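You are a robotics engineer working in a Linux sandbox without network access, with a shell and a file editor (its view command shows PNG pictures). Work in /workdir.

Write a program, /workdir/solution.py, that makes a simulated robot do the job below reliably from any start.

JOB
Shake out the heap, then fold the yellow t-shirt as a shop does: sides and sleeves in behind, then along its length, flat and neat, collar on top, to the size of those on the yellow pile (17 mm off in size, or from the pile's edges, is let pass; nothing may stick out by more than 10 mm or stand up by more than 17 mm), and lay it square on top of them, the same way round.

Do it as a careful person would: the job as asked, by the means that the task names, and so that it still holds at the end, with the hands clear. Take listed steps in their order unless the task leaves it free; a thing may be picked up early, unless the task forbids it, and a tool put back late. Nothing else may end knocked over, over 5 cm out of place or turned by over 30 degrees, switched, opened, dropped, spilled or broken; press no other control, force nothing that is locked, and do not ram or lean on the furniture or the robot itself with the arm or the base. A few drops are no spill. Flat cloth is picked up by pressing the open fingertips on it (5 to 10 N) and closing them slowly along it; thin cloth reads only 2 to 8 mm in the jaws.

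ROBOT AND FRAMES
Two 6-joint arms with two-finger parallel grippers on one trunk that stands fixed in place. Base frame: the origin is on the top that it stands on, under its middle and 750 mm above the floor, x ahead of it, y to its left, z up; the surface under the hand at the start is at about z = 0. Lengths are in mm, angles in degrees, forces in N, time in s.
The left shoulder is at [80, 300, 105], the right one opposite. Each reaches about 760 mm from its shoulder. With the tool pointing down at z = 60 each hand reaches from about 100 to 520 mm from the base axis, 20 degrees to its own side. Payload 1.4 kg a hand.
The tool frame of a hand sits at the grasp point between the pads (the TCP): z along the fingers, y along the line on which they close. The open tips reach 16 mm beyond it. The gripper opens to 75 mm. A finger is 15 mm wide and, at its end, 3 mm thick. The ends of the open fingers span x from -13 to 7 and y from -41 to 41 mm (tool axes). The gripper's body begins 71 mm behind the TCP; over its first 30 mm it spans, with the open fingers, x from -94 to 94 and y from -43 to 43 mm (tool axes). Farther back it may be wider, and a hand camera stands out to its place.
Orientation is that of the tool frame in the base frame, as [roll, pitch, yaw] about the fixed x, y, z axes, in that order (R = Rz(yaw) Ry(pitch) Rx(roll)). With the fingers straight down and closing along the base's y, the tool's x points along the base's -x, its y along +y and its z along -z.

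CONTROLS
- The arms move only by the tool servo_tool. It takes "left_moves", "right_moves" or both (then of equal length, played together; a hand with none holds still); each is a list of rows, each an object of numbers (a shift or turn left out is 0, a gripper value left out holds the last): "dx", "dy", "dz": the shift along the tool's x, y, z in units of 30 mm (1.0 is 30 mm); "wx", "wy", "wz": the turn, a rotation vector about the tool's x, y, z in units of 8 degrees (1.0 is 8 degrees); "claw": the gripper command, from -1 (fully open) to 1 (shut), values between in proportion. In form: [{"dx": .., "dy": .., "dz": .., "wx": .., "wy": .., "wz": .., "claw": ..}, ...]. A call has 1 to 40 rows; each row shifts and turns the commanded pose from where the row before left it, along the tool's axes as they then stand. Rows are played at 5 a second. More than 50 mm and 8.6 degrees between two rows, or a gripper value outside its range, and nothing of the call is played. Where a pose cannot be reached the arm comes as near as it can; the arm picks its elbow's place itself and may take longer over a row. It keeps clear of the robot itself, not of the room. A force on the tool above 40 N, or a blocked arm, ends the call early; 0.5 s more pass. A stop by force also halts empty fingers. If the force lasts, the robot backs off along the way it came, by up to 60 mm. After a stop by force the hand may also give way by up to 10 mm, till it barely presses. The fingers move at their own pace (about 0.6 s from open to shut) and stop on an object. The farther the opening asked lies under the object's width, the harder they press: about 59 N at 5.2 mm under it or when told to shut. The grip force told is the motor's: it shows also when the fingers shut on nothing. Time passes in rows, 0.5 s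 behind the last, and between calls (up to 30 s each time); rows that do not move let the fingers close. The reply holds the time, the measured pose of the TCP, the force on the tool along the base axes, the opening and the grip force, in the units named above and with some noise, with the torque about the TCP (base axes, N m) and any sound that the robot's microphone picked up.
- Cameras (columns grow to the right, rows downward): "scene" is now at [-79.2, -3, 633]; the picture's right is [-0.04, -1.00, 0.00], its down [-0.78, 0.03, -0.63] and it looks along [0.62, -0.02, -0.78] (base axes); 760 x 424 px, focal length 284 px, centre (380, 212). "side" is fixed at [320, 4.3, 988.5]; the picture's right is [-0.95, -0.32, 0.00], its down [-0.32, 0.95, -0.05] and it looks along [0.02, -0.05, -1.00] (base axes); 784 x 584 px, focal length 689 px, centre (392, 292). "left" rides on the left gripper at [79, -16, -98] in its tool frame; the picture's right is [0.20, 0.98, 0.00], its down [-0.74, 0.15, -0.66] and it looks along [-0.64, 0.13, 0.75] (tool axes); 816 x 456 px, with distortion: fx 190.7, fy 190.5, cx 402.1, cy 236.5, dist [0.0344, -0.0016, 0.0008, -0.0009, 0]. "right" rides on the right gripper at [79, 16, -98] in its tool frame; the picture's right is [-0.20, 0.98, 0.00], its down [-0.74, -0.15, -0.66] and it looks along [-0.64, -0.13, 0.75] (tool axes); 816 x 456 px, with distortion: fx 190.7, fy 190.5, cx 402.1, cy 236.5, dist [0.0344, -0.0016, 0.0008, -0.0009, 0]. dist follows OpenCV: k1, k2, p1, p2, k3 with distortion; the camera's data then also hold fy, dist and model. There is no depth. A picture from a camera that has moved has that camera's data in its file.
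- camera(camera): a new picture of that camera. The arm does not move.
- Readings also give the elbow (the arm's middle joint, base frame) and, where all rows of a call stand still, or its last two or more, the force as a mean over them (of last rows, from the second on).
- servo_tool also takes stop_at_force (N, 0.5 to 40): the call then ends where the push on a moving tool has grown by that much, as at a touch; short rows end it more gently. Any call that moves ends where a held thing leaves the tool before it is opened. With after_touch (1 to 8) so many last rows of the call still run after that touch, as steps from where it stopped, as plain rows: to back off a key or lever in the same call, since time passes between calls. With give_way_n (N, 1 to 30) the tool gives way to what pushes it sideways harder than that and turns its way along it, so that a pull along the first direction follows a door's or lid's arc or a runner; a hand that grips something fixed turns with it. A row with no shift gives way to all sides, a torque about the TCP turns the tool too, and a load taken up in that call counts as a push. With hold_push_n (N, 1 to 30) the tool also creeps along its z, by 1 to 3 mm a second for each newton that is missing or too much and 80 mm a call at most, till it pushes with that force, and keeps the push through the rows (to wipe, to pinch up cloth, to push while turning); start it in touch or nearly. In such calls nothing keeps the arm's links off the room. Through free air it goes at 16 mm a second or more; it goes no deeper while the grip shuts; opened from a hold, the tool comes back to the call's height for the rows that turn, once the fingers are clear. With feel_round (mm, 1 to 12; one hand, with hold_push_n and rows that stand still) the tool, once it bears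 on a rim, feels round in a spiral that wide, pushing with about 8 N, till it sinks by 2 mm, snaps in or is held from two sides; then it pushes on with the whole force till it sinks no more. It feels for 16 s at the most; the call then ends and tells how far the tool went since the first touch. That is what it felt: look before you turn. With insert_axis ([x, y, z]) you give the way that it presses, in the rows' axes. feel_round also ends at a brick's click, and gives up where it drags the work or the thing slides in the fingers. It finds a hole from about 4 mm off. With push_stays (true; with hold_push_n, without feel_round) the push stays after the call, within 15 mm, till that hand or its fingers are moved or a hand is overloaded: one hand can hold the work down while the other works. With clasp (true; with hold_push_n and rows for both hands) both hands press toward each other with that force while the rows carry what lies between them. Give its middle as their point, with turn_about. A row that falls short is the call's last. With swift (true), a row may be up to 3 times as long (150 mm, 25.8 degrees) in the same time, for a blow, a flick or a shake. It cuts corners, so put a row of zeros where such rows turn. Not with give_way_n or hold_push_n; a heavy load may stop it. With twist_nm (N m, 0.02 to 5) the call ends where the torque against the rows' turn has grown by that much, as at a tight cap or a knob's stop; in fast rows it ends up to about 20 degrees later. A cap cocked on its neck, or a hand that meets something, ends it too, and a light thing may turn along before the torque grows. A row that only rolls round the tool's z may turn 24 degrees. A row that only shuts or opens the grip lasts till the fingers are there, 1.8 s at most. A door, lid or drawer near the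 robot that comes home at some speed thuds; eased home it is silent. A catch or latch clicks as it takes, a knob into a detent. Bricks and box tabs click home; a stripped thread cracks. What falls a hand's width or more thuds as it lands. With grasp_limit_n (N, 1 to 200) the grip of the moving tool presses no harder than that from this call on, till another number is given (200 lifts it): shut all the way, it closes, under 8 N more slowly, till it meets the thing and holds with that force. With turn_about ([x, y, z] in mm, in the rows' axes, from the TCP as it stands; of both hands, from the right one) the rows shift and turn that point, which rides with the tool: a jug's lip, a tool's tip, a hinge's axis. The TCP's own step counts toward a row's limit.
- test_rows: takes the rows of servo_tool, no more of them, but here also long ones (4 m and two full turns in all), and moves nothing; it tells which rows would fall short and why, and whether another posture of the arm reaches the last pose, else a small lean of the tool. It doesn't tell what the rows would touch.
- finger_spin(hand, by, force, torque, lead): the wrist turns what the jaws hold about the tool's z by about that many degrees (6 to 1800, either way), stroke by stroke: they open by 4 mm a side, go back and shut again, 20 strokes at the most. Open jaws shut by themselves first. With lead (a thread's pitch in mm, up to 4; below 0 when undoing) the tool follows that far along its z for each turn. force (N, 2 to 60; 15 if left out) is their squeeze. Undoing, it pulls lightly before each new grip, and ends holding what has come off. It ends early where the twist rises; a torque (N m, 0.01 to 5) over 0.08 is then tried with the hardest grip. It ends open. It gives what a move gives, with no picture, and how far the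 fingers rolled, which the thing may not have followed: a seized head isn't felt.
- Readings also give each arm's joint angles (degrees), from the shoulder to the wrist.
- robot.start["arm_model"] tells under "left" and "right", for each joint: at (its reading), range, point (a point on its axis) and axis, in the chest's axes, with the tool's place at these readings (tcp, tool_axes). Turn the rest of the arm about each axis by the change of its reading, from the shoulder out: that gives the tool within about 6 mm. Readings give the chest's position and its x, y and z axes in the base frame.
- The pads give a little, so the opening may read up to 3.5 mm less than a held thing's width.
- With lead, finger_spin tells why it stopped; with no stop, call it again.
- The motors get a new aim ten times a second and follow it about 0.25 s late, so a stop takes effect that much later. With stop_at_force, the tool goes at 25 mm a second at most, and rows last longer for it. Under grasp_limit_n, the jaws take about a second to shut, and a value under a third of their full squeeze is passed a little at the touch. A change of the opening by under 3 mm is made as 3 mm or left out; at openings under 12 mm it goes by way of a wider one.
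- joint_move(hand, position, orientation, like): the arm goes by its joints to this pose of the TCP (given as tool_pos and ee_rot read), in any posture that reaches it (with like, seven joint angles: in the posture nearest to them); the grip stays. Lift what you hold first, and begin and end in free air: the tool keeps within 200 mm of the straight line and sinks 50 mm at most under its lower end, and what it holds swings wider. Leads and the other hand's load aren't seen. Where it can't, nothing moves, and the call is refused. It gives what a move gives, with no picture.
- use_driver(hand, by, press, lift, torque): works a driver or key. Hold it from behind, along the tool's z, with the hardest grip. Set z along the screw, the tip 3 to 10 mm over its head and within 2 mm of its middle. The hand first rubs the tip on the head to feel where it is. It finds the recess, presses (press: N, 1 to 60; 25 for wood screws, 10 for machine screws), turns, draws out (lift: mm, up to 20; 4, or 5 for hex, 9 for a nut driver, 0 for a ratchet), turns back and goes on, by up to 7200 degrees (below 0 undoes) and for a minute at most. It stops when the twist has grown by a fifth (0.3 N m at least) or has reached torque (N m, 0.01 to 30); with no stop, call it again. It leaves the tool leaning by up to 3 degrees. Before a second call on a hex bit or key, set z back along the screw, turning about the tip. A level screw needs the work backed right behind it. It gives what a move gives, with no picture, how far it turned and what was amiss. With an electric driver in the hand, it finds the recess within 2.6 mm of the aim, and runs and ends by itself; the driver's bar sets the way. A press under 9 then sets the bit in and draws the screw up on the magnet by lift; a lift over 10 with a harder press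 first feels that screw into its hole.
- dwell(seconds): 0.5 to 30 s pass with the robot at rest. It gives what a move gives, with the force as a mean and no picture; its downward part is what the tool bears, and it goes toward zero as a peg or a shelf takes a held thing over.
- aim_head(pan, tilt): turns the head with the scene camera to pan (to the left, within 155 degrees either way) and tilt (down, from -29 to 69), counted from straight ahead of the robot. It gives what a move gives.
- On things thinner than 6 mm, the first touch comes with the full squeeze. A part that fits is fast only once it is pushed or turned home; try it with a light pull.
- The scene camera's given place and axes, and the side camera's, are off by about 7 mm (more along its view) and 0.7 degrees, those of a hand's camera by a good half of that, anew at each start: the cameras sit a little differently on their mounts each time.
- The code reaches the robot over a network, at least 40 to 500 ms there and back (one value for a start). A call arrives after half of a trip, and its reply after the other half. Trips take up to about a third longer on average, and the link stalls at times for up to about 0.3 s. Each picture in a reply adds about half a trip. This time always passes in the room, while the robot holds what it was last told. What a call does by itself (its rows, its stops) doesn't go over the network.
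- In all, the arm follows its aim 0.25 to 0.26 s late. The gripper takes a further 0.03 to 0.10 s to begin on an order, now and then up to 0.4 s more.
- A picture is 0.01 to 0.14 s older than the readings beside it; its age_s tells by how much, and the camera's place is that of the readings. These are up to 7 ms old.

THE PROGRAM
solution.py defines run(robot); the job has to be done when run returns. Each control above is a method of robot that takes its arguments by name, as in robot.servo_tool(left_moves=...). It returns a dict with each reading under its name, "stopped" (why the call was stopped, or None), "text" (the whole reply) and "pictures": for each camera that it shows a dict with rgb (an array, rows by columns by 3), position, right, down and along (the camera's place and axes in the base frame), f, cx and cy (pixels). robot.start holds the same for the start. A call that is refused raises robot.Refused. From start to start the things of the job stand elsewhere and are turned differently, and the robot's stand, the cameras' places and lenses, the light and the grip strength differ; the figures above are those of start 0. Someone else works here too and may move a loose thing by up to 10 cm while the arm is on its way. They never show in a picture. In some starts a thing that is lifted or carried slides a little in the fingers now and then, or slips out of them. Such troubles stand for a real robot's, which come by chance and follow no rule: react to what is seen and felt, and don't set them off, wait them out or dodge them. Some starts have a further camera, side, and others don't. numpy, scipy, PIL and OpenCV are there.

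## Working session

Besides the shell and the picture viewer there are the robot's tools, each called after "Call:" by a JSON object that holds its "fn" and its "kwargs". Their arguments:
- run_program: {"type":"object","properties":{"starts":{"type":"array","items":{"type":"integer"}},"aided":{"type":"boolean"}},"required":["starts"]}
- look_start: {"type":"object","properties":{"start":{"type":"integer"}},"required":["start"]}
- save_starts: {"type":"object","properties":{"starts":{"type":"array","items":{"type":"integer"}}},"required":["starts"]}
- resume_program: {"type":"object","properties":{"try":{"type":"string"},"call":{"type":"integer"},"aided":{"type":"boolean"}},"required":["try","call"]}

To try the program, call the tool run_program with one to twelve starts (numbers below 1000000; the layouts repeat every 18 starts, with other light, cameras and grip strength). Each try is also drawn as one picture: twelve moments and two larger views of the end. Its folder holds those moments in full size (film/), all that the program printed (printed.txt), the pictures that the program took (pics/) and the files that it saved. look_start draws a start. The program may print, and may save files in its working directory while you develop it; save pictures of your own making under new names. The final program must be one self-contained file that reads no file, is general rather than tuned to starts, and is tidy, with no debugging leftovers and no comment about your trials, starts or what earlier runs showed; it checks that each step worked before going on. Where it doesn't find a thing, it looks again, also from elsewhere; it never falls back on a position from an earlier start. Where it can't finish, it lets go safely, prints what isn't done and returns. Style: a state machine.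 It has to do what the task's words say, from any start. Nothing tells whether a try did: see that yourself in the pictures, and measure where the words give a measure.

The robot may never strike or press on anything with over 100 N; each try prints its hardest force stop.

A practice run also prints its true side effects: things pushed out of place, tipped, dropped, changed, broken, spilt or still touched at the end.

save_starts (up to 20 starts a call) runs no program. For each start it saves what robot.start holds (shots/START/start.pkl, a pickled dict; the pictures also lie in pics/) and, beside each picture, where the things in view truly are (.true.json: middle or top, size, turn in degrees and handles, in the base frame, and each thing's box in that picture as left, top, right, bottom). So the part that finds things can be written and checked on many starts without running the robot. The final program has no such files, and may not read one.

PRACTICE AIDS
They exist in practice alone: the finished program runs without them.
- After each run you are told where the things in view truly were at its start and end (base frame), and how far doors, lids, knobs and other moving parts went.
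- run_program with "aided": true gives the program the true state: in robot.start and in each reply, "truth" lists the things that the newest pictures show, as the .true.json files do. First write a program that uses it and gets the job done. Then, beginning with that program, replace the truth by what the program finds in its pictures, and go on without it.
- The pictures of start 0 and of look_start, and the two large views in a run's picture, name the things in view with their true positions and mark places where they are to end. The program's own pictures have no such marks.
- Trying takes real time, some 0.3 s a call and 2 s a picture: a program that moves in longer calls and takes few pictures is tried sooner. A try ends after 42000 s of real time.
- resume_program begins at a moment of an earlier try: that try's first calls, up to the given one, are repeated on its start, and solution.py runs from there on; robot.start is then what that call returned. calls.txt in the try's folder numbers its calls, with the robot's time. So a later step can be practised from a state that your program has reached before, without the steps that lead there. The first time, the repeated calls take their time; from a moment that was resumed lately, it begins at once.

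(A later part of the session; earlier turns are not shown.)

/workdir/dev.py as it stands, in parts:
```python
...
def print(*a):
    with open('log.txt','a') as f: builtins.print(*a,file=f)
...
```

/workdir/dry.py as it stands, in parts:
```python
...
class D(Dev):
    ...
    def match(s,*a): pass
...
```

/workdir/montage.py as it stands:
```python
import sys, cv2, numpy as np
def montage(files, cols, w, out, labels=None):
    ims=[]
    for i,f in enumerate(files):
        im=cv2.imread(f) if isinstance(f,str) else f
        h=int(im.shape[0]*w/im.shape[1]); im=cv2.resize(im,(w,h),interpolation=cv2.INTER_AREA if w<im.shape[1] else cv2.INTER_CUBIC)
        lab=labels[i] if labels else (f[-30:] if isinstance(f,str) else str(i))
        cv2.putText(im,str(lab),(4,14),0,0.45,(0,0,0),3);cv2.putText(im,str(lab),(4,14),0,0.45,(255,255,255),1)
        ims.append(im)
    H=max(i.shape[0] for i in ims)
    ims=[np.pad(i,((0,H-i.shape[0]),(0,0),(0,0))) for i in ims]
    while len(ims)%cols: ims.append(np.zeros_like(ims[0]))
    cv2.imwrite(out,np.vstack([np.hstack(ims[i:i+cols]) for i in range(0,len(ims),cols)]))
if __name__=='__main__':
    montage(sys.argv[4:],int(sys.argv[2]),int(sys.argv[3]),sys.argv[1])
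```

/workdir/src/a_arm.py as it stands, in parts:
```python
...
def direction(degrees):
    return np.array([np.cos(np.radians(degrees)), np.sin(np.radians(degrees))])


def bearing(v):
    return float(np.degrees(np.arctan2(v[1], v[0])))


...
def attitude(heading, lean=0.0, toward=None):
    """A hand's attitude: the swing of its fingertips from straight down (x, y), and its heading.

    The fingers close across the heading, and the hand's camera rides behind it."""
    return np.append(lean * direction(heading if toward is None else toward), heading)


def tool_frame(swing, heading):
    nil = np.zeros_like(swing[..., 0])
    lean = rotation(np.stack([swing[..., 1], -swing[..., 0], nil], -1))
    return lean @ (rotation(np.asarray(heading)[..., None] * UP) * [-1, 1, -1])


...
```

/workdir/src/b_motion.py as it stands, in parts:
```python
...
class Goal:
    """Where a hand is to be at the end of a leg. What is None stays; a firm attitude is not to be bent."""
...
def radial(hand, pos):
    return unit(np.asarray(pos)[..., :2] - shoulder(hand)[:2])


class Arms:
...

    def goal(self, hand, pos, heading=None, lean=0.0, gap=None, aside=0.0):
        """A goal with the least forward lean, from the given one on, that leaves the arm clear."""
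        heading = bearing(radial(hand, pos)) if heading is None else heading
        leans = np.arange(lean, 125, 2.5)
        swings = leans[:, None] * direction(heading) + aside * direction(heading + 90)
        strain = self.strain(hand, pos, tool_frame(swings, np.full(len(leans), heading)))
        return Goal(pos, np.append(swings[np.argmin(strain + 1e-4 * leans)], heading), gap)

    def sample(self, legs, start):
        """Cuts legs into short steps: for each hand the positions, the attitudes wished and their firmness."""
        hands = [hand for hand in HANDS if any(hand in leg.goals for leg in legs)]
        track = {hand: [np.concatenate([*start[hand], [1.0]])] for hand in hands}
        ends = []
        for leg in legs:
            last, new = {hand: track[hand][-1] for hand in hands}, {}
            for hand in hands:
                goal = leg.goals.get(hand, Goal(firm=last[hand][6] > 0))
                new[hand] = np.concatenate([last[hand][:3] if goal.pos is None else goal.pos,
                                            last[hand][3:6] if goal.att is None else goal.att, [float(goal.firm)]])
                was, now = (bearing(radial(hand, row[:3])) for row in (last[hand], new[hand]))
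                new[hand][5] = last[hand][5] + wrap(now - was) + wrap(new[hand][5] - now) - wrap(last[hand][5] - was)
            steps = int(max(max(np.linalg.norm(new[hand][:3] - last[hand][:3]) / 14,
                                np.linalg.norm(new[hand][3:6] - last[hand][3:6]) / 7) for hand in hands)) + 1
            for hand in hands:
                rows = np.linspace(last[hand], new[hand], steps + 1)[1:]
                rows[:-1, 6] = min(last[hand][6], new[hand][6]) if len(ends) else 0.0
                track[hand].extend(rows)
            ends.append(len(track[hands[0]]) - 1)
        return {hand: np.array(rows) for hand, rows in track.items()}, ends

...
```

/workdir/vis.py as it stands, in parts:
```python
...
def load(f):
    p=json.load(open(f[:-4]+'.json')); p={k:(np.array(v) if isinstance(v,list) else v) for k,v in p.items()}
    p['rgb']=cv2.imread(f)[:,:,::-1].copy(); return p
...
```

```bash
cd /workdir && python - <<'E'
p='src/b_motion.py'; s=open(p).read()
old=s[s.index("    def goal(self, hand"):s.index("    def sample(self")]
new='''    def leaned_clear(self, hand, pos, att, way):
        """The attitude with the least lean added in a direction that leaves the arm clear."""
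        leans = np.arange(0, 120, 2.5)
        swings = att[:2] + leans[:, None] * way
        strain = self.strain(hand, pos, tool_frame(swings, np.full(len(leans), att[2])))
        return np.append(swings[np.argmin(strain + 2e-3 * leans)], att[2])

    def goal(self, hand, pos, heading=None, lean=0.0, gap=None, aside=0.0):
        """A goal at which the hand leans along its heading, by default away from its shoulder, as far as it must."""
        heading = bearing(radial(hand, pos)) if heading is None else heading
        att = attitude(heading, lean) + at(aside * direction(heading + 90), 0.0)
        return Goal(pos, self.leaned_clear(hand, pos, att, direction(heading)), gap)

'''
s=s.replace(old,new)
s=s.replace('''                was, now = (bearing''','''                if not goal.firm:
                    new[hand][3:6] = self.leaned_clear(hand, new[hand][:3], new[hand][3:6], radial(hand, new[hand]))
                was, now = (bearing''')
open(p,'w').write(s)
E
python dry.py | grep -A2 'STRAIN\|CRASH\|TROUBLE';  python dry.py | tail -22 | cut -c1-200 | grep -v 'camera\|aim_head\|>> $' | sed 's/ e\[0,0,0\]//g; s/ F\[0,0,0\]//g'
```

```text
   STRAIN 0.79
      left 46 47 [485, -159, 101, 11, -45, -89] slack 1 body 187 [0.  0.  0.  0.  0.8]
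      right 46 47 [488, -299, 101, -1, 22, 91] slack 3 body 164 [0.  0.  0.  0.  0.6]
 #97 [3s t=136.0]    | l17 [330,320,230] a[30,2,4] g48.0/0 | r17 [330,-320,230] a[30,-2,-4] g48.0/0
 #100 [3s t=139.3]    | l14 [364,86,62] a[1,-34,-89] g48.0/0 | r14 [367,-91,62] a[0,22,91] g48.0/0
 #101 [3s t=141.0]    | l6 [364,86,1] a[1,-34,-89] g4/0 | r6 [367,-91,1] a[0,22,91] g4/0
 #102 [3s t=145.7]    | l21 [276,-145,320] a[2,-58,-89] g4/0 | r21 [280,-322,320] a[61,38,91] g4/0
 #103 [3s t=149.6]    | l17 [467,-141,81] a[9,-43,-89] g4/0 | r17 [471,-318,81] a[-1,22,91] g4/0
 #104 [3s t=153.7]    | l18 [270,320,400] a[57,5,5] g30.0/0 | r18 [270,-320,400] a[57,-5,-5] g30.0/0
= check_stack t=153.7 #104
= return_tray t=153.7 #106
 #107 [3s t=154.4]    | l1 [270,320,400] a[57,5,5] g30.0/0 | r1 [270,-320,400] a[57,-5,-5] g30.0/0
= END t=154.4 real 3
```

Call:
{"fn": "run_program", "kwargs": {"starts": [72,74,75,76,77,78,80,82,84,85,87,88], "aided": true}}

```text
start 72: the program ran to its end; ended at 340 s after 213 calls; force stops 0; side effects: rs tray was pushed out of place; rs tee is still touched; picture: runs/025_start72/film.png
truly, at the start (base frame, mm): yellow t-shirt middle [381.0, 74.0, 33.0], its own corners (two of the hem, then the upper outer ends) [[393.0, 96.0, 1.0], [394.0, 44.0, 2.0], [430.0, -3.0, 1.0], [323.0, 112.0, 1.0]], the middle of its top edge [388.0, 49.0, 69.0], 18% lying open; folded yellow t-shirt middle [365.0, -352.0, 35.0], turned 111.0 degrees; folded yellow t-shirt middle [362.0, -348.0, 14.0], turned 109.0 degrees; stock tray middle [364.0, -349.0, 11.0], turned 110.0 degrees
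truly, at the end (base frame, mm): yellow t-shirt middle [355.0, -110.0, 83.0], its own corners (two of the hem, then the upper outer ends) [[358.0, 66.0, 3.0], [329.0, -131.0, 2.0], [335.0, -192.0, 240.0], [389.0, 6.0, 1.0]], the middle of its top edge [352.0, -218.0, 81.0], 23% lying open; folded yellow t-shirt middle [328.0, -396.0, 35.0], turned 91.0 degrees; folded yellow t-shirt middle [326.0, -391.0, 14.0], turned 90.0 degrees; stock tray middle [328.0, -393.0, 11.0], turned 90.0 degrees
hang: the cloth is no longer where it was seen

start 74: the program ran to its end; ended at 336 s after 175 calls; force stops 0; side effects: rs tee is still touched; picture: runs/025_start74/film.png
truly, at the start (base frame, mm): yellow t-shirt middle [352.0, 95.0, 33.0], its own corners (two of the hem, then the upper outer ends) [[365.0, 117.0, 1.0], [364.0, 65.0, 2.0], [399.0, 17.0, 1.0], [296.0, 136.0, 1.0]], the middle of its top edge [359.0, 70.0, 69.0], 18% lying open; folded yellow t-shirt middle [308.0, -399.0, 35.0], turned 72.0 degrees; folded yellow t-shirt middle [310.0, -394.0, 14.0], turned 70.0 degrees; stock tray middle [309.0, -396.0, 11.0], turned 71.0 degrees
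truly, at the end (base frame, mm): yellow t-shirt middle [354.0, -166.0, 136.0], its own corners (two of the hem, then the upper outer ends) [[286.0, -5.0, 6.0], [353.0, -171.0, 8.0], [335.0, -221.0, 222.0], [422.0, -188.0, 1.0]], the middle of its top edge [340.0, -262.0, 224.0], 16% lying open; folded yellow t-shirt middle [308.0, -399.0, 35.0], turned 72.0 degrees; folded yellow t-shirt middle [310.0, -394.0, 14.0], turned 70.0 degrees; stock tray middle [309.0, -396.0, 11.0], turned 71.0 degrees
hang: no clear way for the arm

start 75: the program ran to its end; ended at 344 s after 199 calls; force stops 0; side effects: rs tray was pushed out of place; rs tee is still touched; picture: runs/025_start75/film.png
truly, at the start (base frame, mm): yellow t-shirt middle [360.0, 334.0, 33.0], its own corners (two of the hem, then the upper outer ends) [[378.0, 351.0, 1.0], [363.0, 301.0, 2.0], [384.0, 245.0, 1.0], [317.0, 387.0, 1.0]], the middle of its top edge [359.0, 307.0, 69.0], 18% lying open; folded yellow t-shirt middle [322.0, 1.0, 35.0], turned 86.0 degrees; folded yellow t-shirt middle [322.0, 10.0, 14.0], turned 84.0 degrees; stock tray middle [323.0, 4.0, 11.0], turned 85.0 degrees
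truly, at the end (base frame, mm): yellow t-shirt middle [431.0, 174.0, 215.0], its own corners (two of the hem, then the upper outer ends) [[453.0, 121.0, 2.0], [394.0, 142.0, 117.0], [389.0, 242.0, 398.0], [445.0, 155.0, 35.0]], the middle of its top edge [494.0, 256.0, 275.0], 17% lying open; folded yellow t-shirt middle [323.0, -390.0, 35.0], turned 91.0 degrees; folded yellow t-shirt middle [321.0, -385.0, 14.0], turned 90.0 degrees; stock tray middle [323.0, -383.0, 11.0], turned 91.0 degrees

start 76: the program ran to its end; ended at 334 s after 197 calls; force stops 0; side effects: rs tray was pushed out of place; rs tee is still touched; picture: runs/025_start76/film.png
truly, at the start (base frame, mm): yellow t-shirt middle [324.0, 96.0, 33.0], its own corners (two of the hem, then the upper outer ends) [[340.0, 116.0, 1.0], [331.0, 64.0, 2.0], [358.0, 11.0, 1.0], [275.0, 145.0, 1.0]], the middle of its top edge [326.0, 70.0, 69.0], 18% lying open; folded yellow t-shirt middle [344.0, -266.0, 35.0], turned 119.0 degrees; folded yellow t-shirt middle [341.0, -258.0, 14.0], turned 117.0 degrees; stock tray middle [343.0, -263.0, 11.0], turned 118.0 degrees
truly, at the end (base frame, mm): yellow t-shirt middle [426.0, 194.0, 186.0], its own corners (two of the hem, then the upper outer ends) [[416.0, 198.0, 171.0], [408.0, 255.0, 415.0], [433.0, 259.0, 110.0], [405.0, 138.0, 1.0]], the middle of its top edge [439.0, 199.0, 36.0], 13% lying open; folded yellow t-shirt middle [325.0, -394.0, 35.0], turned 90.0 degrees; folded yellow t-shirt middle [323.0, -389.0, 14.0], turned 89.0 degrees; stock tray middle [325.0, -391.0, 11.0], turned 90.0 degrees
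take_hem: the shirt does not hang open from its hem

start 77: the program ran to its end; ended at 331 s after 190 calls; force stops 0; side effects: rs tray was pushed out of place; rs tee is still touched; picture: runs/025_start77/film.png
truly, at the start (base frame, mm): yellow t-shirt middle [311.0, 181.0, 33.0], its own corners (two of the hem, then the upper outer ends) [[332.0, 194.0, 1.0], [306.0, 149.0, 2.0], [314.0, 90.0, 1.0], [281.0, 243.0, 1.0]], the middle of its top edge [304.0, 155.0, 69.0], 18% lying open; folded yellow t-shirt middle [294.0, -223.0, 35.0], turned 99.0 degrees; folded yellow t-shirt middle [290.0, -223.0, 14.0], turned 98.0 degrees; stock tray middle [293.0, -220.0, 11.0], turned 99.0 degrees
truly, at the end (base frame, mm): yellow t-shirt middle [412.0, -223.0, 225.0], its own corners (two of the hem, then the upper outer ends) [[386.0, -147.0, 2.0], [481.0, -215.0, 111.0], [455.0, -278.0, 376.0], [400.0, -291.0, 75.0]], the middle of its top edge [451.0, -240.0, 312.0], 13% lying open; folded yellow t-shirt middle [313.0, -404.0, 35.0], turned 93.0 degrees; folded yellow t-shirt middle [309.0, -400.0, 14.0], turned 91.0 degrees

start 78: the program ran to its end; ended at 342 s after 157 calls; force stops 0; side effects: rs tee is still touched; picture: runs/025_start78/film.png
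truly, at the start (base frame, mm): yellow t-shirt middle [304.0, 33.0, 33.0], its own corners (two of the hem, then the upper outer ends) [[326.0, 45.0, 1.0], [298.0, 1.0, 2.0], [304.0, -58.0, 1.0], [277.0, 96.0, 1.0]], the middle of its top edge [296.0, 8.0, 69.0], 18% lying open; folded yellow t-shirt middle [347.0, -409.0, 35.0], turned 109.0 degrees; folded yellow t-shirt middle [343.0, -406.0, 14.0], turned 107.0 degrees; stock tray middle [346.0, -406.0, 11.0], turned 108.0 degrees
truly, at the end (base frame, mm): yellow t-shirt middle [425.0, 148.0, 191.0], its own corners (two of the hem, then the upper outer ends) [[445.0, 207.0, 2.0], [457.0, 182.0, 104.0], [398.0, 219.0, 409.0], [411.0, 115.0, 2.0]], the middle of its top edge [373.0, 100.0, 257.0], 12% lying open; folded yellow t-shirt middle [347.0, -409.0, 35.0], turned 109.0 degrees; folded yellow t-shirt middle [343.0, -406.0, 14.0], turned 107.0 degrees
hang: a move ended short of its goal

start 80: the program ran to its end; ended at 285 s after 140 calls; force stops 0; side effects: rs tray was pushed out of place; picture: runs/025_start80/film.png
truly, at the start (base frame, mm): yellow t-shirt middle [366.0, -66.0, 33.0], its own corners (two of the hem, then the upper outer ends) [[378.0, -44.0, 1.0], [378.0, -96.0, 2.0], [414.0, -143.0, 1.0], [309.0, -27.0, 1.0]], the middle of its top edge [373.0, -91.0, 69.0], 18% lying open; folded yellow t-shirt middle [338.0, -446.0, 35.0], turned 96.0 degrees; folded yellow t-shirt middle [334.0, -445.0, 14.0], turned 95.0 degrees; stock tray middle [337.0, -443.0, 11.0], turned 96.0 degrees
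truly, at the end (base frame, mm): yellow t-shirt middle [366.0, -29.0, 31.0], its own corners (two of the hem, then the upper outer ends) [[324.0, -75.0, 2.0], [329.0, 13.0, 1.0], [337.0, -14.0, 6.0], [377.0, -26.0, 23.0]], the middle of its top edge [270.0, -40.0, 2.0], 20% lying open; folded yellow t-shirt middle [372.0, -217.0, 35.0], turned 91.0 degrees; folded yellow t-shirt middle [371.0, -212.0, 14.0], turned 90.0 degrees; stock tray middle [372.0, -214.0, 11.0], turned 91.0 degrees
stack: no clear way for the arm

start 82: the program ran to its end; ended at 56 s after 34 calls; force stops 0; side effects: rs tray was pushed out of place; rs pile is still touched; picture: runs/025_start82/film.png
truly, at the start (base frame, mm): yellow t-shirt middle [346.0, 422.0, 33.0], its own corners (two of the hem, then the upper outer ends) [[352.0, 446.0, 1.0], [364.0, 396.0, 2.0], [410.0, 357.0, 1.0], [282.0, 447.0, 1.0]], the middle of its top edge [358.0, 399.0, 69.0], 18% lying open; folded yellow t-shirt middle [351.0, -31.0, 35.0], turned 71.0 degrees; folded yellow t-shirt middle [353.0, -27.0, 14.0], turned 69.0 degrees; stock tray middle [352.0, -28.0, 11.0], turned 70.0 degrees
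truly, at the end (base frame, mm): yellow t-shirt middle [346.0, 422.0, 33.0], its own corners (two of the hem, then the upper outer ends) [[352.0, 446.0, 1.0], [364.0, 396.0, 2.0], [410.0, 357.0, 1.0], [282.0, 447.0, 1.0]], the middle of its top edge [358.0, 399.0, 69.0], 18% lying open; folded yellow t-shirt middle [320.0, -377.0, 26.0], turned 92.0 degrees; folded yellow t-shirt middle [316.0, -372.0, 14.0], turned 91.0 degrees; stock tray middle [321.0, -374.0, 11.0], turned 92.0 degrees
park_tray: a finger came down on the tray's rim
park_tray: a finger came down on the tray's rim

start 84: the program ran to its end; ended at 347 s after 165 calls; force stops 0; side effects: rs tray was pushed out of place; rs tee is still touched; picture: runs/025_start84/film.png
truly, at the start (base frame, mm): yellow t-shirt middle [409.0, 231.0, 33.0], its own corners (two of the hem, then the upper outer ends) [[415.0, 255.0, 1.0], [429.0, 205.0, 2.0], [477.0, 169.0, 1.0], [344.0, 253.0, 1.0]], the middle of its top edge [423.0, 208.0, 69.0], 18% lying open; folded yellow t-shirt middle [370.0, -207.0, 35.0], turned 85.0 degrees; folded yellow t-shirt middle [369.0, -198.0, 14.0], turned 84.0 degrees; stock tray middle [370.0, -204.0, 11.0], turned 85.0 degrees
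truly, at the end (base frame, mm): yellow t-shirt middle [344.0, -110.0, 90.0], its own corners (two of the hem, then the upper outer ends) [[379.0, 97.0, 12.0], [303.0, -108.0, 2.0], [337.0, -195.0, 229.0], [415.0, -34.0, 11.0]], the middle of its top edge [372.0, -232.0, 117.0], 26% lying open; folded yellow t-shirt middle [317.0, -393.0, 35.0], turned 90.0 degrees; folded yellow t-shirt middle [315.0, -387.0, 14.0], turned 88.0 degrees; stock tray middle [317.0, -390.0, 11.0], turned 89.0 degrees
take_hem: the shirt does not hang open from its hem

start 85: the program ran to its end; ended at 333 s after 179 calls; force stops 0; side effects: rs tee is still touched; picture: runs/025_start85/film.png
truly, at the start (base frame, mm): yellow t-shirt middle [319.0, -73.0, 33.0], its own corners (two of the hem, then the upper outer ends) [[336.0, -55.0, 1.0], [323.0, -105.0, 2.0], [345.0, -160.0, 1.0], [274.0, -20.0, 1.0]], the middle of its top edge [319.0, -99.0, 69.0], 18% lying open; folded yellow t-shirt middle [309.0, -438.0, 35.0], turned 102.0 degrees; folded yellow t-shirt middle [305.0, -438.0, 14.0], turned 100.0 degrees; stock tray middle [308.0, -435.0, 11.0], turned 101.0 degrees
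truly, at the end (base frame, mm): yellow t-shirt middle [412.0, 177.0, 174.0], its own corners (two of the hem, then the upper outer ends) [[483.0, 193.0, 181.0], [412.0, 238.0, 400.0], [420.0, 207.0, 83.0], [492.0, 150.0, 1.0]], the middle of its top edge [365.0, 157.0, 16.0], 13% lying open; folded yellow t-shirt middle [309.0, -438.0, 35.0], turned 102.0 degrees
stretch: a move ended short of its goal

start 87: the program ran to its end; ended at 334 s after 213 calls; force stops 0; side effects: rs tray was pushed out of place; rs tee is still touched; picture: runs/025_start87/film.png
truly, at the start (base frame, mm): yellow t-shirt middle [335.0, 71.0, 33.0], its own corners (two of the hem, then the upper outer ends) [[356.0, 85.0, 1.0], [331.0, 39.0, 2.0], [340.0, -20.0, 1.0], [303.0, 132.0, 1.0]], the middle of its top edge [328.0, 45.0, 69.0], 18% lying open; folded yellow t-shirt middle [286.0, -261.0, 35.0], turned 74.0 degrees; folded yellow t-shirt middle [287.0, -254.0, 14.0], turned 72.0 degrees; stock tray middle [286.0, -258.0, 11.0], turned 73.0 degrees
truly, at the end (base frame, mm): yellow t-shirt middle [428.0, 149.0, 197.0], its own corners (two of the hem, then the upper outer ends) [[442.0, 202.0, 180.0], [412.0, 225.0, 393.0], [491.0, 100.0, 158.0], [462.0, 114.0, 10.0]], the middle of its top edge [417.0, 17.0, 66.0], 16% lying open; folded yellow t-shirt middle [300.0, -383.0, 35.0], turned 90.0 degrees; folded yellow t-shirt middle [299.0, -377.0, 14.0], turned 88.0 degrees; stock tray middle [300.0, -380.0, 11.0], turned 89.0 degrees

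start 88: the program ran to its end; ended at 338 s after 195 calls; force stops 0; side effects: rs tee is still touched; picture: runs/025_start88/film.png
truly, at the start (base frame, mm): yellow t-shirt middle [390.0, -102.0, 33.0], its own corners (two of the hem, then the upper outer ends) [[402.0, -80.0, 1.0], [402.0, -132.0, 2.0], [437.0, -180.0, 1.0], [334.0, -62.0, 1.0]], the middle of its top edge [397.0, -128.0, 69.0], 18% lying open; folded yellow t-shirt middle [321.0, -454.0, 35.0], turned 114.0 degrees; folded yellow t-shirt middle [318.0, -448.0, 14.0], turned 112.0 degrees; stock tray middle [320.0, -451.0, 11.0], turned 113.0 degrees
truly, at the end (base frame, mm): yellow t-shirt middle [361.0, -108.0, 92.0], its own corners (two of the hem, then the upper outer ends) [[333.0, -207.0, 207.0], [407.0, -160.0, 2.0], [395.0, 67.0, 1.0], [342.0, -203.0, 223.0]], the middle of its top edge [390.0, -118.0, 32.0], 20% lying open; folded yellow t-shirt middle [321.0, -454.0, 35.0], turned 114.0 degrees; folded yellow t-shirt middle [318.0, -448.0, 14.0], turned 112.0 degrees; stock tray middle [320.0, -451.0, 11.0], turned 113.0 degrees
```

```bash
cd /workdir && cat > sumlog.py <<'E'
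import sys,glob,re
for d in sorted(glob.glob(f'runs/{sys.argv[1]}_*'),key=lambda s:int(s.split('start')[-1].split('_')[0])):
    n=int(d.split('start')[-1].split('_')[0]); o=[]
    t=open(d+'/log.txt').read()
    for l in t.split('\n'):
        if l.startswith('='):
            l=l[1:].strip()
            l=re.sub(r' t=[\d.]+ #\d+','',l) if not l.startswith('END') else l
            o.append(l.replace(', ',',').replace('hang area ','').replace('fold_hem_corner','fhc').replace('fold_sleeve','fs'))
    print(f'{n} L{n%18}:',' | '.join(o))
    if 'CRASH' in t: print(t[t.index('CRASH'):][-700:])
E
python sumlog.py 025
```

```text
72 L0: survey | park_tray | park_tray | grab_heap | hang | 28k print 0 at None low [-3,173] half 0 | hang | 35k print 0 at None low [54,122] half 0 | stretch | 43k print 0 at None low [12,230] half 217 | hang | 36k print 0 at None low [-66,26] half 217 | TROUBLE Trouble the cloth is no longer where it was seen | line ['take','pinch','sight','match','match'] | park_tray | grab_heap | hang | 26k print 0 at None low [-66,146] half 217 | hang | 45k print 0 at None low [-24,32] half 217 | stretch | 44k print 0 at None low [39,218] half 204 | hang | 28k print 0 at None low [-105,134] half 204 | stretch | 43k print 0 at None low [33,227] half 218 | hang | 37k print 0 at None low [12,26] half 218 | stretch | 61k print 0 at None low [129,218] half 221 | hang | 30k print 0 at None low [-66,170] half 221 | stretch | 66k print 0 at None low [114,197] half 221 | hang | 46k print 0 at None low [96,44] half 221 | stretch | 65k print 0 at None low [96,212] half 235 | hang | 30k print 0 at None low [-60,119] half 235 | stretch | 56k print 0 at None low [90,212] half 221 | hang | 38k print 0 at None low [42,128] half 221 | stretch | STOP | END t=339.6 real 3516
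74 L2: survey | park_tray | grab_heap | hang | 34k print 0 at None low [-27,152] half 0 | TROUBLE Trouble no clear way for the arm | line ['take','pinch','sight','move'] | park_tray | grab_heap | hang | 22k print 0 at None low [3,323] half 0 | hang | 30k print 0 at None low [24,65] half 0 | stretch | 58k print 0 at None low [51,218] half 237 | hang | 38k print 0 at None low [-54,11] half 237 | stretch | 63k print 0 at None low [72,194] half 251 | hang | 37k print 0 at None low [81,53] half 251 | stretch | 65k print 0 at None low [84,194] half 250 | hang | 20k print 0 at None low [-60,134] half 250 | stretch | 52k print 0 at None low [9,200] half 206 | hang | 28k print 0 at None low [111,164] half 206 | stretch | 47k print 0 at None low [24,209] half 204 | hang | 40k print 0 at None low [-15,14] half 204 | stretch | 46k print 0 at None low [36,239] half 218 | hang | 32k print 0 at None low [69,92] half 218 | stretch | STOP | END t=335.7 real 3442
75 L3: survey | park_tray | park_tray | grab_heap | hang | 25k print 0 at None low [-42,245] half 0 | hang | 29k print 0 at None low [3,137] half 0 | stretch | 53k print 0 at None low [3,194] half 188 | hang | 35k print 0 at None low [-3,104] half 188 | stretch | 59k print 0 at None low [-9,224] half 217 | hang | 34k print 0 at None low [-6,80] half 217 | stretch | 58k print 0 at None low [15,203] half 203 | hang | 26k print 0 at None low [-60,149] half 203 | stretch | 58k print 0 at None low [3,206] half 217 | hang | 36k print 0 at None low [48,83] half 217 | stretch | 48k print 0 at None low [3,245] half 220 | hang | 33k print 0 at None low [-24,92] half 220 | stretch | 48k print 0 at None low [-60,236] half 233 | hang | 35k print 0 at None low [12,5] half 233 | stretch | 55k print 0 at None low [-42,200] half 220 | hang | 37k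 print 0 at None low [-75,113] half 220 | stretch | 52k print 0 at None low [-51,221] half 233 | hang | 31k print 0 at None low [72,47] half 233 | stretch | 65k print 0 at None low [-75,197] half 249 | hang | STOP | END t=344.0 real 3718
76 L4: survey | park_tray | park_tray | grab_heap | hang | 37k print 0 at None low [30,146] half 0 | hang | 35k print 0 at None low [27,8] half 0 | stretch | 80k print 5994 at [53,347] low [-75,140] half 253 | take_cuffs | 96k print 0 at None low [132,89] half 220 | take_hem | 109k print 5535 at [26,232] low [138,83] half 157 | check_spread | take_hem | 94k print 5859 at [14,253] low [-24,134] half 145 | check_spread | take_hem | 90k print 5697 at [2,265] low [-33,140] half 142 | TROUBLE Spoilt the shirt does not hang open from its hem | line [] | park_tray | grab_heap | hang | 40k print 0 at None low [-18,92] half 142 | hang | 32k print 0 at None low [75,161] half 142 | stretch | 60k print 0 at None low [36,185] half 237 | hang | 32k print 0 at None low [-84,32] half 237 | stretch | 70k print 0 at None low [75,182] half 254 | hang | 41k print 0 at None low [81,41] half 254 | stretch | 65k print 0 at None low [102,197] half 251 | hang | STOP | END t=333.6 real 2958
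77 L5: survey | park_tray | park_tray | grab_heap | hang | 28k print 0 at None low [-3,167] half 0 | hang | 34k print 0 at None low [87,125] half 0 | stretch | 49k print 0 at None low [57,239] half 201 | hang | 32k print 0 at None low [-45,113] half 201 | stretch | 59k print 0 at None low [-102,212] half 204 | hang | 32k print 0 at None low [84,80] half 204 | stretch | 54k print 0 at None low [-69,218] half 201 | hang | 30k print 0 at None low [-72,134] half 201 | stretch | 61k print 0 at None low [-27,197] half 219 | hang | 45k print 0 at None low [87,-10] half 219 | stretch | 68k print 0 at None low [-45,161] half 234 | hang | 34k print 0 at None low [-51,68] half 234 | hang | 39k print 0 at None low [-21,-40] half 234 | stretch | 58k print 0 at None low [39,170] half 222 | hang | 27k print 0 at None low [111,146] half 222 | stretch | 55k print 0 at None low [63,209] half 220 | hang | 31k print 0 at None low [-42,53] half 220 | stretch | 70k print 0 at None low [42,152] half 236 | hang | STOP | END t=331.2 real 3323
78 L6: survey | park_tray | grab_heap | hang | 32k print 0 at None low [6,155] half 0 | hang | TROUBLE Trouble a move ended short of its goal | line ['move','play'] | park_tray | grab_heap | hang | 18k print 0 at None low [9,329] half 0 | hang | 43k print 0 at None low [45,95] half 0 | stretch | 62k print 0 at None low [102,188] half 236 | hang | 39k print 0 at None low [-42,62] half 236 | stretch | 63k print 0 at None low [90,191] half 236 | hang | 43k print 0 at None low [-18,32] half 236 | stretch | 70k print 0 at None low [-51,146] half 188 | hang | 28k print 0 at None low [-42,173] half 188 | hang | 48k print 0 at None low [48,-10] half 188 | stretch | 38k print 0 at None low [-78,245] half 219 | hang | 26k print 0 at None low [81,167] half 219 | stretch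 | 30k print 0 at None low [-63,254] half 218 | hang | STOP | END t=341.5 real 3656
80 L8: survey | park_tray | grab_heap | hang | 29k print 0 at None low [3,170] half 0 | hang | 35k print 0 at None low [18,68] half 0 | stretch | 68k print 6606 at [48,366] low [-57,161] half 250 | take_cuffs | 75k print 0 at None low [-81,140] half 231 | take_hem | 106k print 5652 at [-4,252] low [39,122] half 159 | check_spread | fhc | fs | fhc | fs | fold_length | check_folded | fetch_tray | fetch_tray | stack | TROUBLE Trouble no clear way for the arm | line ['move'] | CRASH Traceback (most recent call last): | END t=284.6 real 2599
y", line 327, in run
    state = self.recover(state, trouble, failures[state])
  File "<string>", line 54, in recover
  File "/workdir/src/e_job.py", line 314, in recover
    self.let_go()
    ~~~~~~~~~~~^^
  File "/workdir/src/d_skills.py", line 172, in let_go
    arms.move([Leg({hand: Goal(gap=40.0) for hand in idle or aloft})])
    ~~~~~~~~~^^^^^^^^^^^^^^^^^^^^^^^^^^^^^^^^^^^^^^^^^^^^^^^^^^^^^^^^^
  File "/workdir/src/b_motion.py", line 176, in move
    self.play(rows, **options)
    ~~~~~~~~~^^^^^^^^^^^^^^^^^
  File "/workdir/src/b_motion.py", line 200, in play
    raise Trouble("a move ended short of its goal")
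<run_path>.Trouble: a move ended short of its goal

= END t=284.6 real 2599

82 L10: survey | park_tray | park_tray | TROUBLE Trouble a finger came down on the tray's rim | line ['slide_tray'] | park_tray | TROUBLE Trouble a finger came down on the tray's rim | line ['slide_tray'] | park_tray | TROUBLE Trouble a finger came down on the tray's rim | line ['slide_tray'] | STOP | END t=55.8 real 49
84 L12: survey | park_tray | park_tray | grab_heap | hang | 29k print 0 at None low [-6,173] half 0 | hang | 33k print 0 at None low [66,113] half 0 | stretch | 69k print 6129 at [45,368] low [-84,167] half 222 | take_cuffs | 97k print 0 at None low [-48,80] half 212 | take_hem | 111k print 5157 at [15,230] low [138,77] half 147 | check_spread | take_hem | 89k print 5967 at [-10,252] low [-60,137] half 141 | TROUBLE Spoilt the shirt does not hang open from its hem | line [] | park_tray | grab_heap | hang | 32k print 0 at None low [15,113] half 141 | hang | 34k print 0 at None low [66,149] half 141 | stretch | 50k print 0 at None low [69,221] half 218 | hang | 36k print 0 at None low [-3,83] half 218 | stretch | 57k print 0 at None low [48,209] half 222 | hang | 38k print 0 at None low [42,116] half 222 | stretch | STOP | END t=347.2 real 3097
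85 L13: survey | park_tray | grab_heap | hang | 20k print 0 at None low [-78,305] half 0 | hang | 32k print 0 at None low [-24,140] half 0 | stretch | 37k print 0 at None low [-6,221] half 206 | hang | 35k print 0 at None low [-3,125] half 206 | stretch | 59k print 0 at None low [-75,236] half 236 | hang | 45k print 0 at None low [66,77] half 236 | stretch | 51k print 0 at None low [-30,179] half 221 | hang | 39k print 0 at None low [-81,128] half 221 | stretch | 49k print 0 at None low [-24,164] half 190 | hang | 39k print 0 at None low [-27,95] half 190 | stretch | 76k print 0 at None low [-126,149] half 220 | hang | 43k print 0 at None low [-6,-4] half 220 | hang | 33k print 0 at None low [18,44] half 220 | stretch | TROUBLE Trouble a move ended short of its goal | line ['hold_up','move','play'] | park_tray | grab_heap | hang | 23k print 0 at None low [-75,281] half 220 | hang | 26k print 0 at None low [45,140] half 220 | stretch | 57k print 3564 at [-92,400] low [18,203] half 234 | hang | STOP | END t=332.6 real 3433
87 L15: survey | park_tray | park_tray | grab_heap | hang | 20k print 0 at None low [-51,290] half 0 | hang | 24k print 0 at None low [24,158] half 0 | stretch | 32k print 0 at None low [42,233] half 217 | hang | 29k print 0 at None low [-75,119] half 217 | stretch | 36k print 0 at None low [90,263] half 213 | hang | 32k print 0 at None low [60,143] half 213 | stretch | 38k print 0 at None low [-6,239] half 203 | hang | 31k print 0 at None low [-75,170] half 203 | stretch | 51k print 0 at None low [0,242] half 220 | hang | 37k print 0 at None low [87,116] half 220 | stretch | 53k print 0 at None low [-57,236] half 220 | hang | 31k print 0 at None low [-87,149] half 220 | stretch | 55k print 0 at None low [-42,233] half 229 | hang | 33k print 0 at None low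 [66,71] half 229 | stretch | 65k print 0 at None low [-51,167] half 237 | hang | 41k print 0 at None low [-72,65] half 237 | hang | 37k print 0 at None low [-21,-37] half 237 | stretch | 60k print 0 at None low [150,215] half 219 | hang | 33k print 0 at None low [36,95] half 219 | stretch | 68k print 0 at None low [84,173] half 232 | hang | STOP | END t=334.4 real 3374
88 L16: survey | park_tray | grab_heap | hang | 25k print 0 at None low [-66,251] half 0 | hang | 11k print 0 at None low [84,308] half 0 | stretch | 118k print 0 at None low [81,29] half 174 | hang | 43k print 0 at None low [-90,50] half 174 | stretch | 54k print 0 at None low [-39,203] half 219 | hang | 25k print 0 at None low [81,143] half 219 | stretch | 54k print 0 at None low [-33,194] half 219 | hang | 47k print 0 at None low [-72,65] half 219 | stretch | 60k print 0 at None low [-150,221] half 238 | hang | 41k print 0 at None low [102,17] half 238 | stretch | 85k print 0 at None low [-147,140] half 252 | hang | 50k print 0 at None low [-39,-13] half 252 | hang | 37k print 0 at None low [45,44] half 252 | stretch | 50k print 0 at None low [-33,209] half 216 | hang | 22k print 0 at None low [72,179] half 216 | stretch | 51k print 0 at None low [-45,194] half 233 | hang | 28k print 0 at None low [-24,23] half 233 | stretch | 37k print 0 at None low [-57,260] half 244 | hang | 24k print 0 at None low [66,152] half 244 | stretch | STOP | END t=338.1 real 3697
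```

```bash
cd /workdir && cat > pics.py <<'E'
"""pictures of a run by state: usage pics.py RUN STATE CAMERA which(last/first/all) [starts] [max]"""
import sys,glob,re,cv2,numpy as np
from montage import montage
from vis import load,top
def listing(d):
    """(state, visit, camera, file, log line) for every picture"""
    files={c:sorted(glob.glob(d+f'/pics/*_{c}.png'))[1:] for c in ('scene','side','left','right')}
    out=[]; state=None; visit=0
    for l in open(d+'/log.txt'):
        m=re.match(r'= (\w+) t=',l)
        if m: state=m[1]; visit+=1
        m=re.search(r'\] camera (\w+)',l)
        if m and files[m[1]]: out.append((state,visit,m[1],files[m[1]].pop(0),l))
    return out
def dirs(run): return sorted(glob.glob(f'runs/{run}_*'),key=lambda s:int(s.split('start')[-1].split('_')[0]))
E
cat > /tmp/t7.py <<'E'
from pics import *
ims=[];lab=[]
for d in dirs('025'):
    L=[x for x in listing(d) if x[0]=='stretch']
    if not L or d[-2:] in('80',): continue
    for k in range(6):
        ims.append(cv2.imread(L[k][3])[40:240,210:550] if k<len(L) else np.zeros((200,340,3),np.uint8)); lab.append(d[-2:]+f' {k}')
montage(ims,6,300,'v/a.png',lab)
E
rm -f v/a.png; python /tmp/t7.py
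```

```text
(no output)
```

View /workdir/v/a.png

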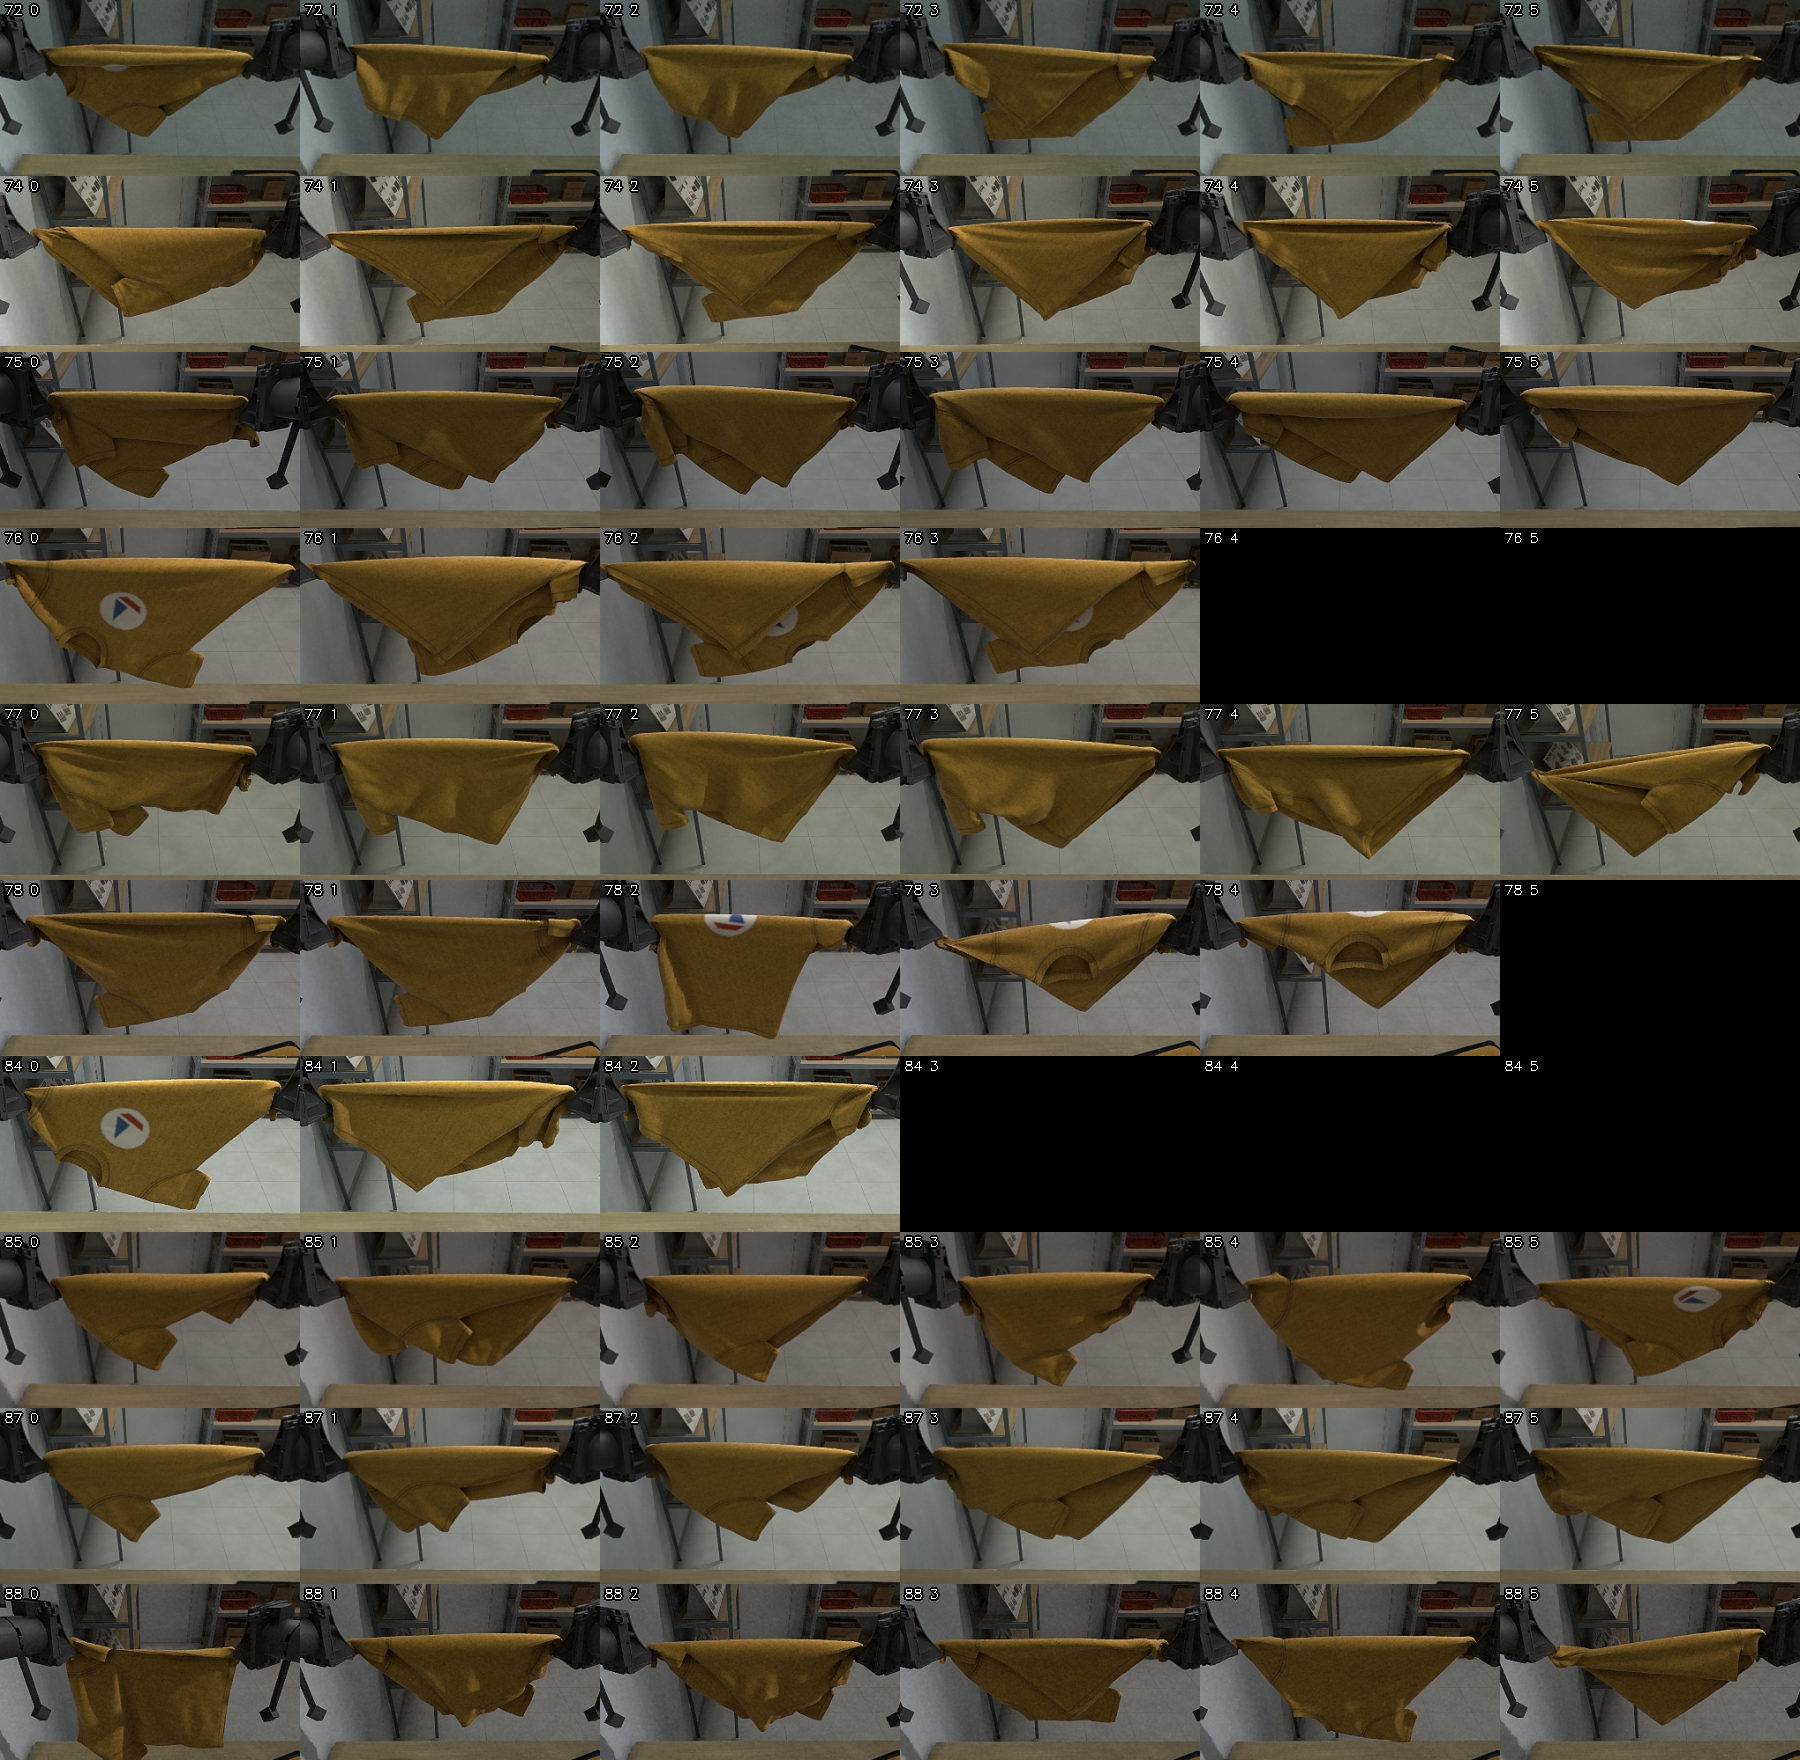

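```bash
cd /workdir && cat > /tmp/t7.py <<'E'
from pics import *
ims=[];lab=[]
for n in (76,84,80):
    d=f'runs/025_start{n}'
    L=[x for x in listing(d) if x[0] in('take_cuffs','take_hem','check_spread') and x[2]=='scene'][:6]
    for x in L+[None]*(6-len(L)):
        ims.append(cv2.imread(x[3])[20:350,200:560] if x else np.zeros((330,360,3),np.uint8)); lab.append(f'{n} {x[0]}' if x else '')
L=[x for x in listing(d) if x[2]=='side'][1:]
for x in L: ims.append(top(load(x[3]),(60,590),(-290,290),3,1.6)); lab.append(x[0])
L=[x for x in listing(d) if x[0]=='stack']
for x in L[1:4]: ims.append(cv2.imread(x[3])[:,160:656]); lab.append(x[0]+x[2])
montage(ims,6,310,'v/a.png',lab)
E
rm -f v/a.png; python /tmp/t7.py; sed -n '/= stack/,$p' runs/025_start80/log.txt | cut -c1-220 | head -30; sed -n '/= park_tray/,$p' runs/025_start82/log.txt | cut -c1-200 | head -24
```

```text
= stack t=248.2 #125
 #126 [2060s t=249.1]    | l1 [269,320,399] e[-1,0,-1] a[57,5,5] F[0,0,-1] g23.8/0 | r1 [270,-320,400] e[0,0,0] a[57,-5,-5] F[0,0,-2] g15.6/0
 #127 [2061s t=] camera scene  [[520,-7,23],[533,36,31],[436,13,21],[396,10,19]] n[540,-2,2] open 0.25 top 53.0
 #128 [2064s t=253.6]    | l17 [474,-156,119] e[5,-2,18] a[9,-41,-87] F[0,-1,0] g48.4/0 | r17 [473,-291,103] e[-2,1,2] a[-1,22,93] F[-6,0,-3] g47.6/0
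 #129 [2065s t=] camera left 
    match left [488, -144] offset [-15, -20]
 #130 [2066s t=] camera right 
    match right [496, -284] offset [-30, -15]
 #131 [2069s t=257.9]    | l16 [329,322,225] e[-1,2,-5] a[30,2,4] F[1,-1,0] g48.4/0 | r16 [332,-319,230] e[2,1,0] a[30,-2,-4] F[2,0,3] g47.6/0
 #132 [2070s t=259.3] aim_head  
 #133 [2070s t=] camera scene  [[520,-7,23],[533,36,31],[436,13,21],[396,10,19]] n[540,-2,2] open 0.25 top 53.0
 #134 [2074s t=263.2]    | l16 [386,109,62] e[0,-1,0] a[-6,-34,-100] F[1,0,1] g48.4/0 | r16 [344,-52,63] e[1,0,1] a[4,22,80] F[1,1,1] g47.6/0
 #135 [2076s t=] camera left 
    match left [400, 130] offset [-28, -26]
 #136 [2076s t=] camera right 
    match right [372, -37] offset [-28, -14]
 #137 [2448s t=275.3]    | l7 [394,89,25] e[22,-15,24] a[-6,-34,-100] F[0,1,8] g8.2/20 | r7 [362,-40,20] e[18,11,20] a[4,22,80] F[-2,-1,7] g9.0/31
 #138 [2537s t=280.6]    | l23 [255,-167,329] e[-6,-5,9] a[4,-58,-87] F[-4,3,-5] g7.4/18 | r23 [254,-316,322] e[-2,9,2] a[74,34,77] F[-1,2,0] g7.8/26
= TROUBLE Trouble no clear way for the arm | line ['move']
 #139 [2585s t=283.6]    | l11 [335,81,163] e[5,-49,13] a[17,-11,-32] F[2,-11,1] g7.8/20 | r11 [338,-83,158] e[8,47,8] a[13,8,32] F[1,12,0] g7.4/22
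 #140 [2599s t=284.6]    | l1 [329,128,148] e[-6,47,-14] a[19,-24,-36] F[2,-1,1] g39.8/0 | r1 [330,-125,150] e[-7,-42,-8] a[15,19,35] F[4,2,3] g40.2/0
= CRASH Traceback (most recent call last):
  File "/workdir/src/e_job.py", line 324, in run
    state = self.step(state)
  File "<string>", line 50, in step
  File "/workdir/src/e_job.py", line 294, in stack
    arms.move([hands_at(-125, 285, 20, pace=25), hands_at(-85, 245, 12, pace=30), hands_at(fold - 52, 106, 2, pace=30),
    ~~~~~~~~~^^^^^^^^^^^^^^^^^^^^^^^^^^^^^^^^^^^^^^^^^^^^^^^^^^^^^^^^^^^^^^^^^^^^^^^^^^^^^^^^^^^^^^^^^^^^^^^^^^^^^^^^^^
               hands_at(fold - 32, 81, 0, pace=15)])
               ^^^^^^^^^^^^^^^^^^^^^^^^^^^^^^^^^^^^^
= park_tray t=6.2 #6
 #7 [7s t=9.4]    | l8 [272,318,400] e[2,-2,0] a[57,5,5] F[0,1,4] g74.9/0 | r8 [271,-319,398] e[1,1,-2] a[57,-5,-5] F[0,1,-3] g74.9/0
 #8 [8s t=10.8] aim_head  
 #9 [8s t=] camera scene  [[352,446,1],[364,396,2],[410,357,1],[282,447,1]] n[358,399,69] open 0.18 top 106.0
 #10 [10s t=14.3]    | r10 [306,-127,68] e[1,-1,2] a[5,15,-18] F[1,1,1] g22.0/0
 #11 [11s t=] camera right 
 #12 [12s t=16.6]    | r4 [308,-118,28] e[0,0,3] a[5,15,-18] F[0,0,1] g22.0/0
 #13 [14s t=17.9]    | r2 [307,-118,25] e[-1,-3,0] a[5,15,-18] F[2,0,2] g6.3/32
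 #14 [20s t=22.9]    | r21 [313,-502,20] e[1,-9,-6] a[0,16,0] F[-5,4,-1] g5.9/26
 #15 [22s t=25.1]    | r6 [312,-512,148] e[0,1,-2] a[22,16,0] F[-3,3,-4] g16.1/0
= park_tray t=25.1 #15
 #16 [23s t=27.4]    | l7 [271,319,400] e[1,-1,0] a[57,5,5] F[0,-1,0] g74.9/0 | r7 [272,-320,399] e[2,0,-1] a[57,-5,-5] F[-1,-2,-6] g16.1/0
 #17 [24s t=28.8] aim_head  
 #18 [25s t=] camera scene  [[352,446,1],[364,396,2],[410,357,1],[282,447,1]] n[358,399,69] open 0.18 top 106.0
 #19 [26s t=32.2]    | r10 [323,-475,67] e[1,0,1] a[-1,16,4] F[-4,3,0] g22.0/0
 #20 [27s t=] camera right 
 #21 [29s t=34.4]    | r4 [325,-495,46] e[0,4,22] a[-1,16,4] F[4,-2,11] g22.0/1
= TROUBLE Trouble a finger came down on the tray's rim | line ['slide_tray']
 #22 [33s t=37.3]    | l9 [330,321,231] e[0,1,1] a[30,2,4] F[1,0,2] g29.7/0 | r9 [330,-321,228] e[0,-1,-2] a[30,-2,-4] F[-1,1,-2] g30.1/0
= park_tray t=37.3 #22
 #23 [34s t=39.0]    | l4 [272,319,399] e[2,-1,-1] a[57,5,5] F[1,0,3] g29.7/0 | r4 [272,-320,398] e[2,0,-2] a[57,-5,-5] F[-1,-2,-4] g30.1/0
 #24 [34s t=40.4] aim_head  
 #25 [35s t=] camera scene  [[352,446,1],[364,396,2],[410,357,1],[282,447,1]] n[358,399,69] open 0.18 top 106.0
 #26 [37s t=43.7]    | r10 [322,-474,65] e[0,0,-1] a[-1,16,4] F[0,0,0] g21.3/0
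```

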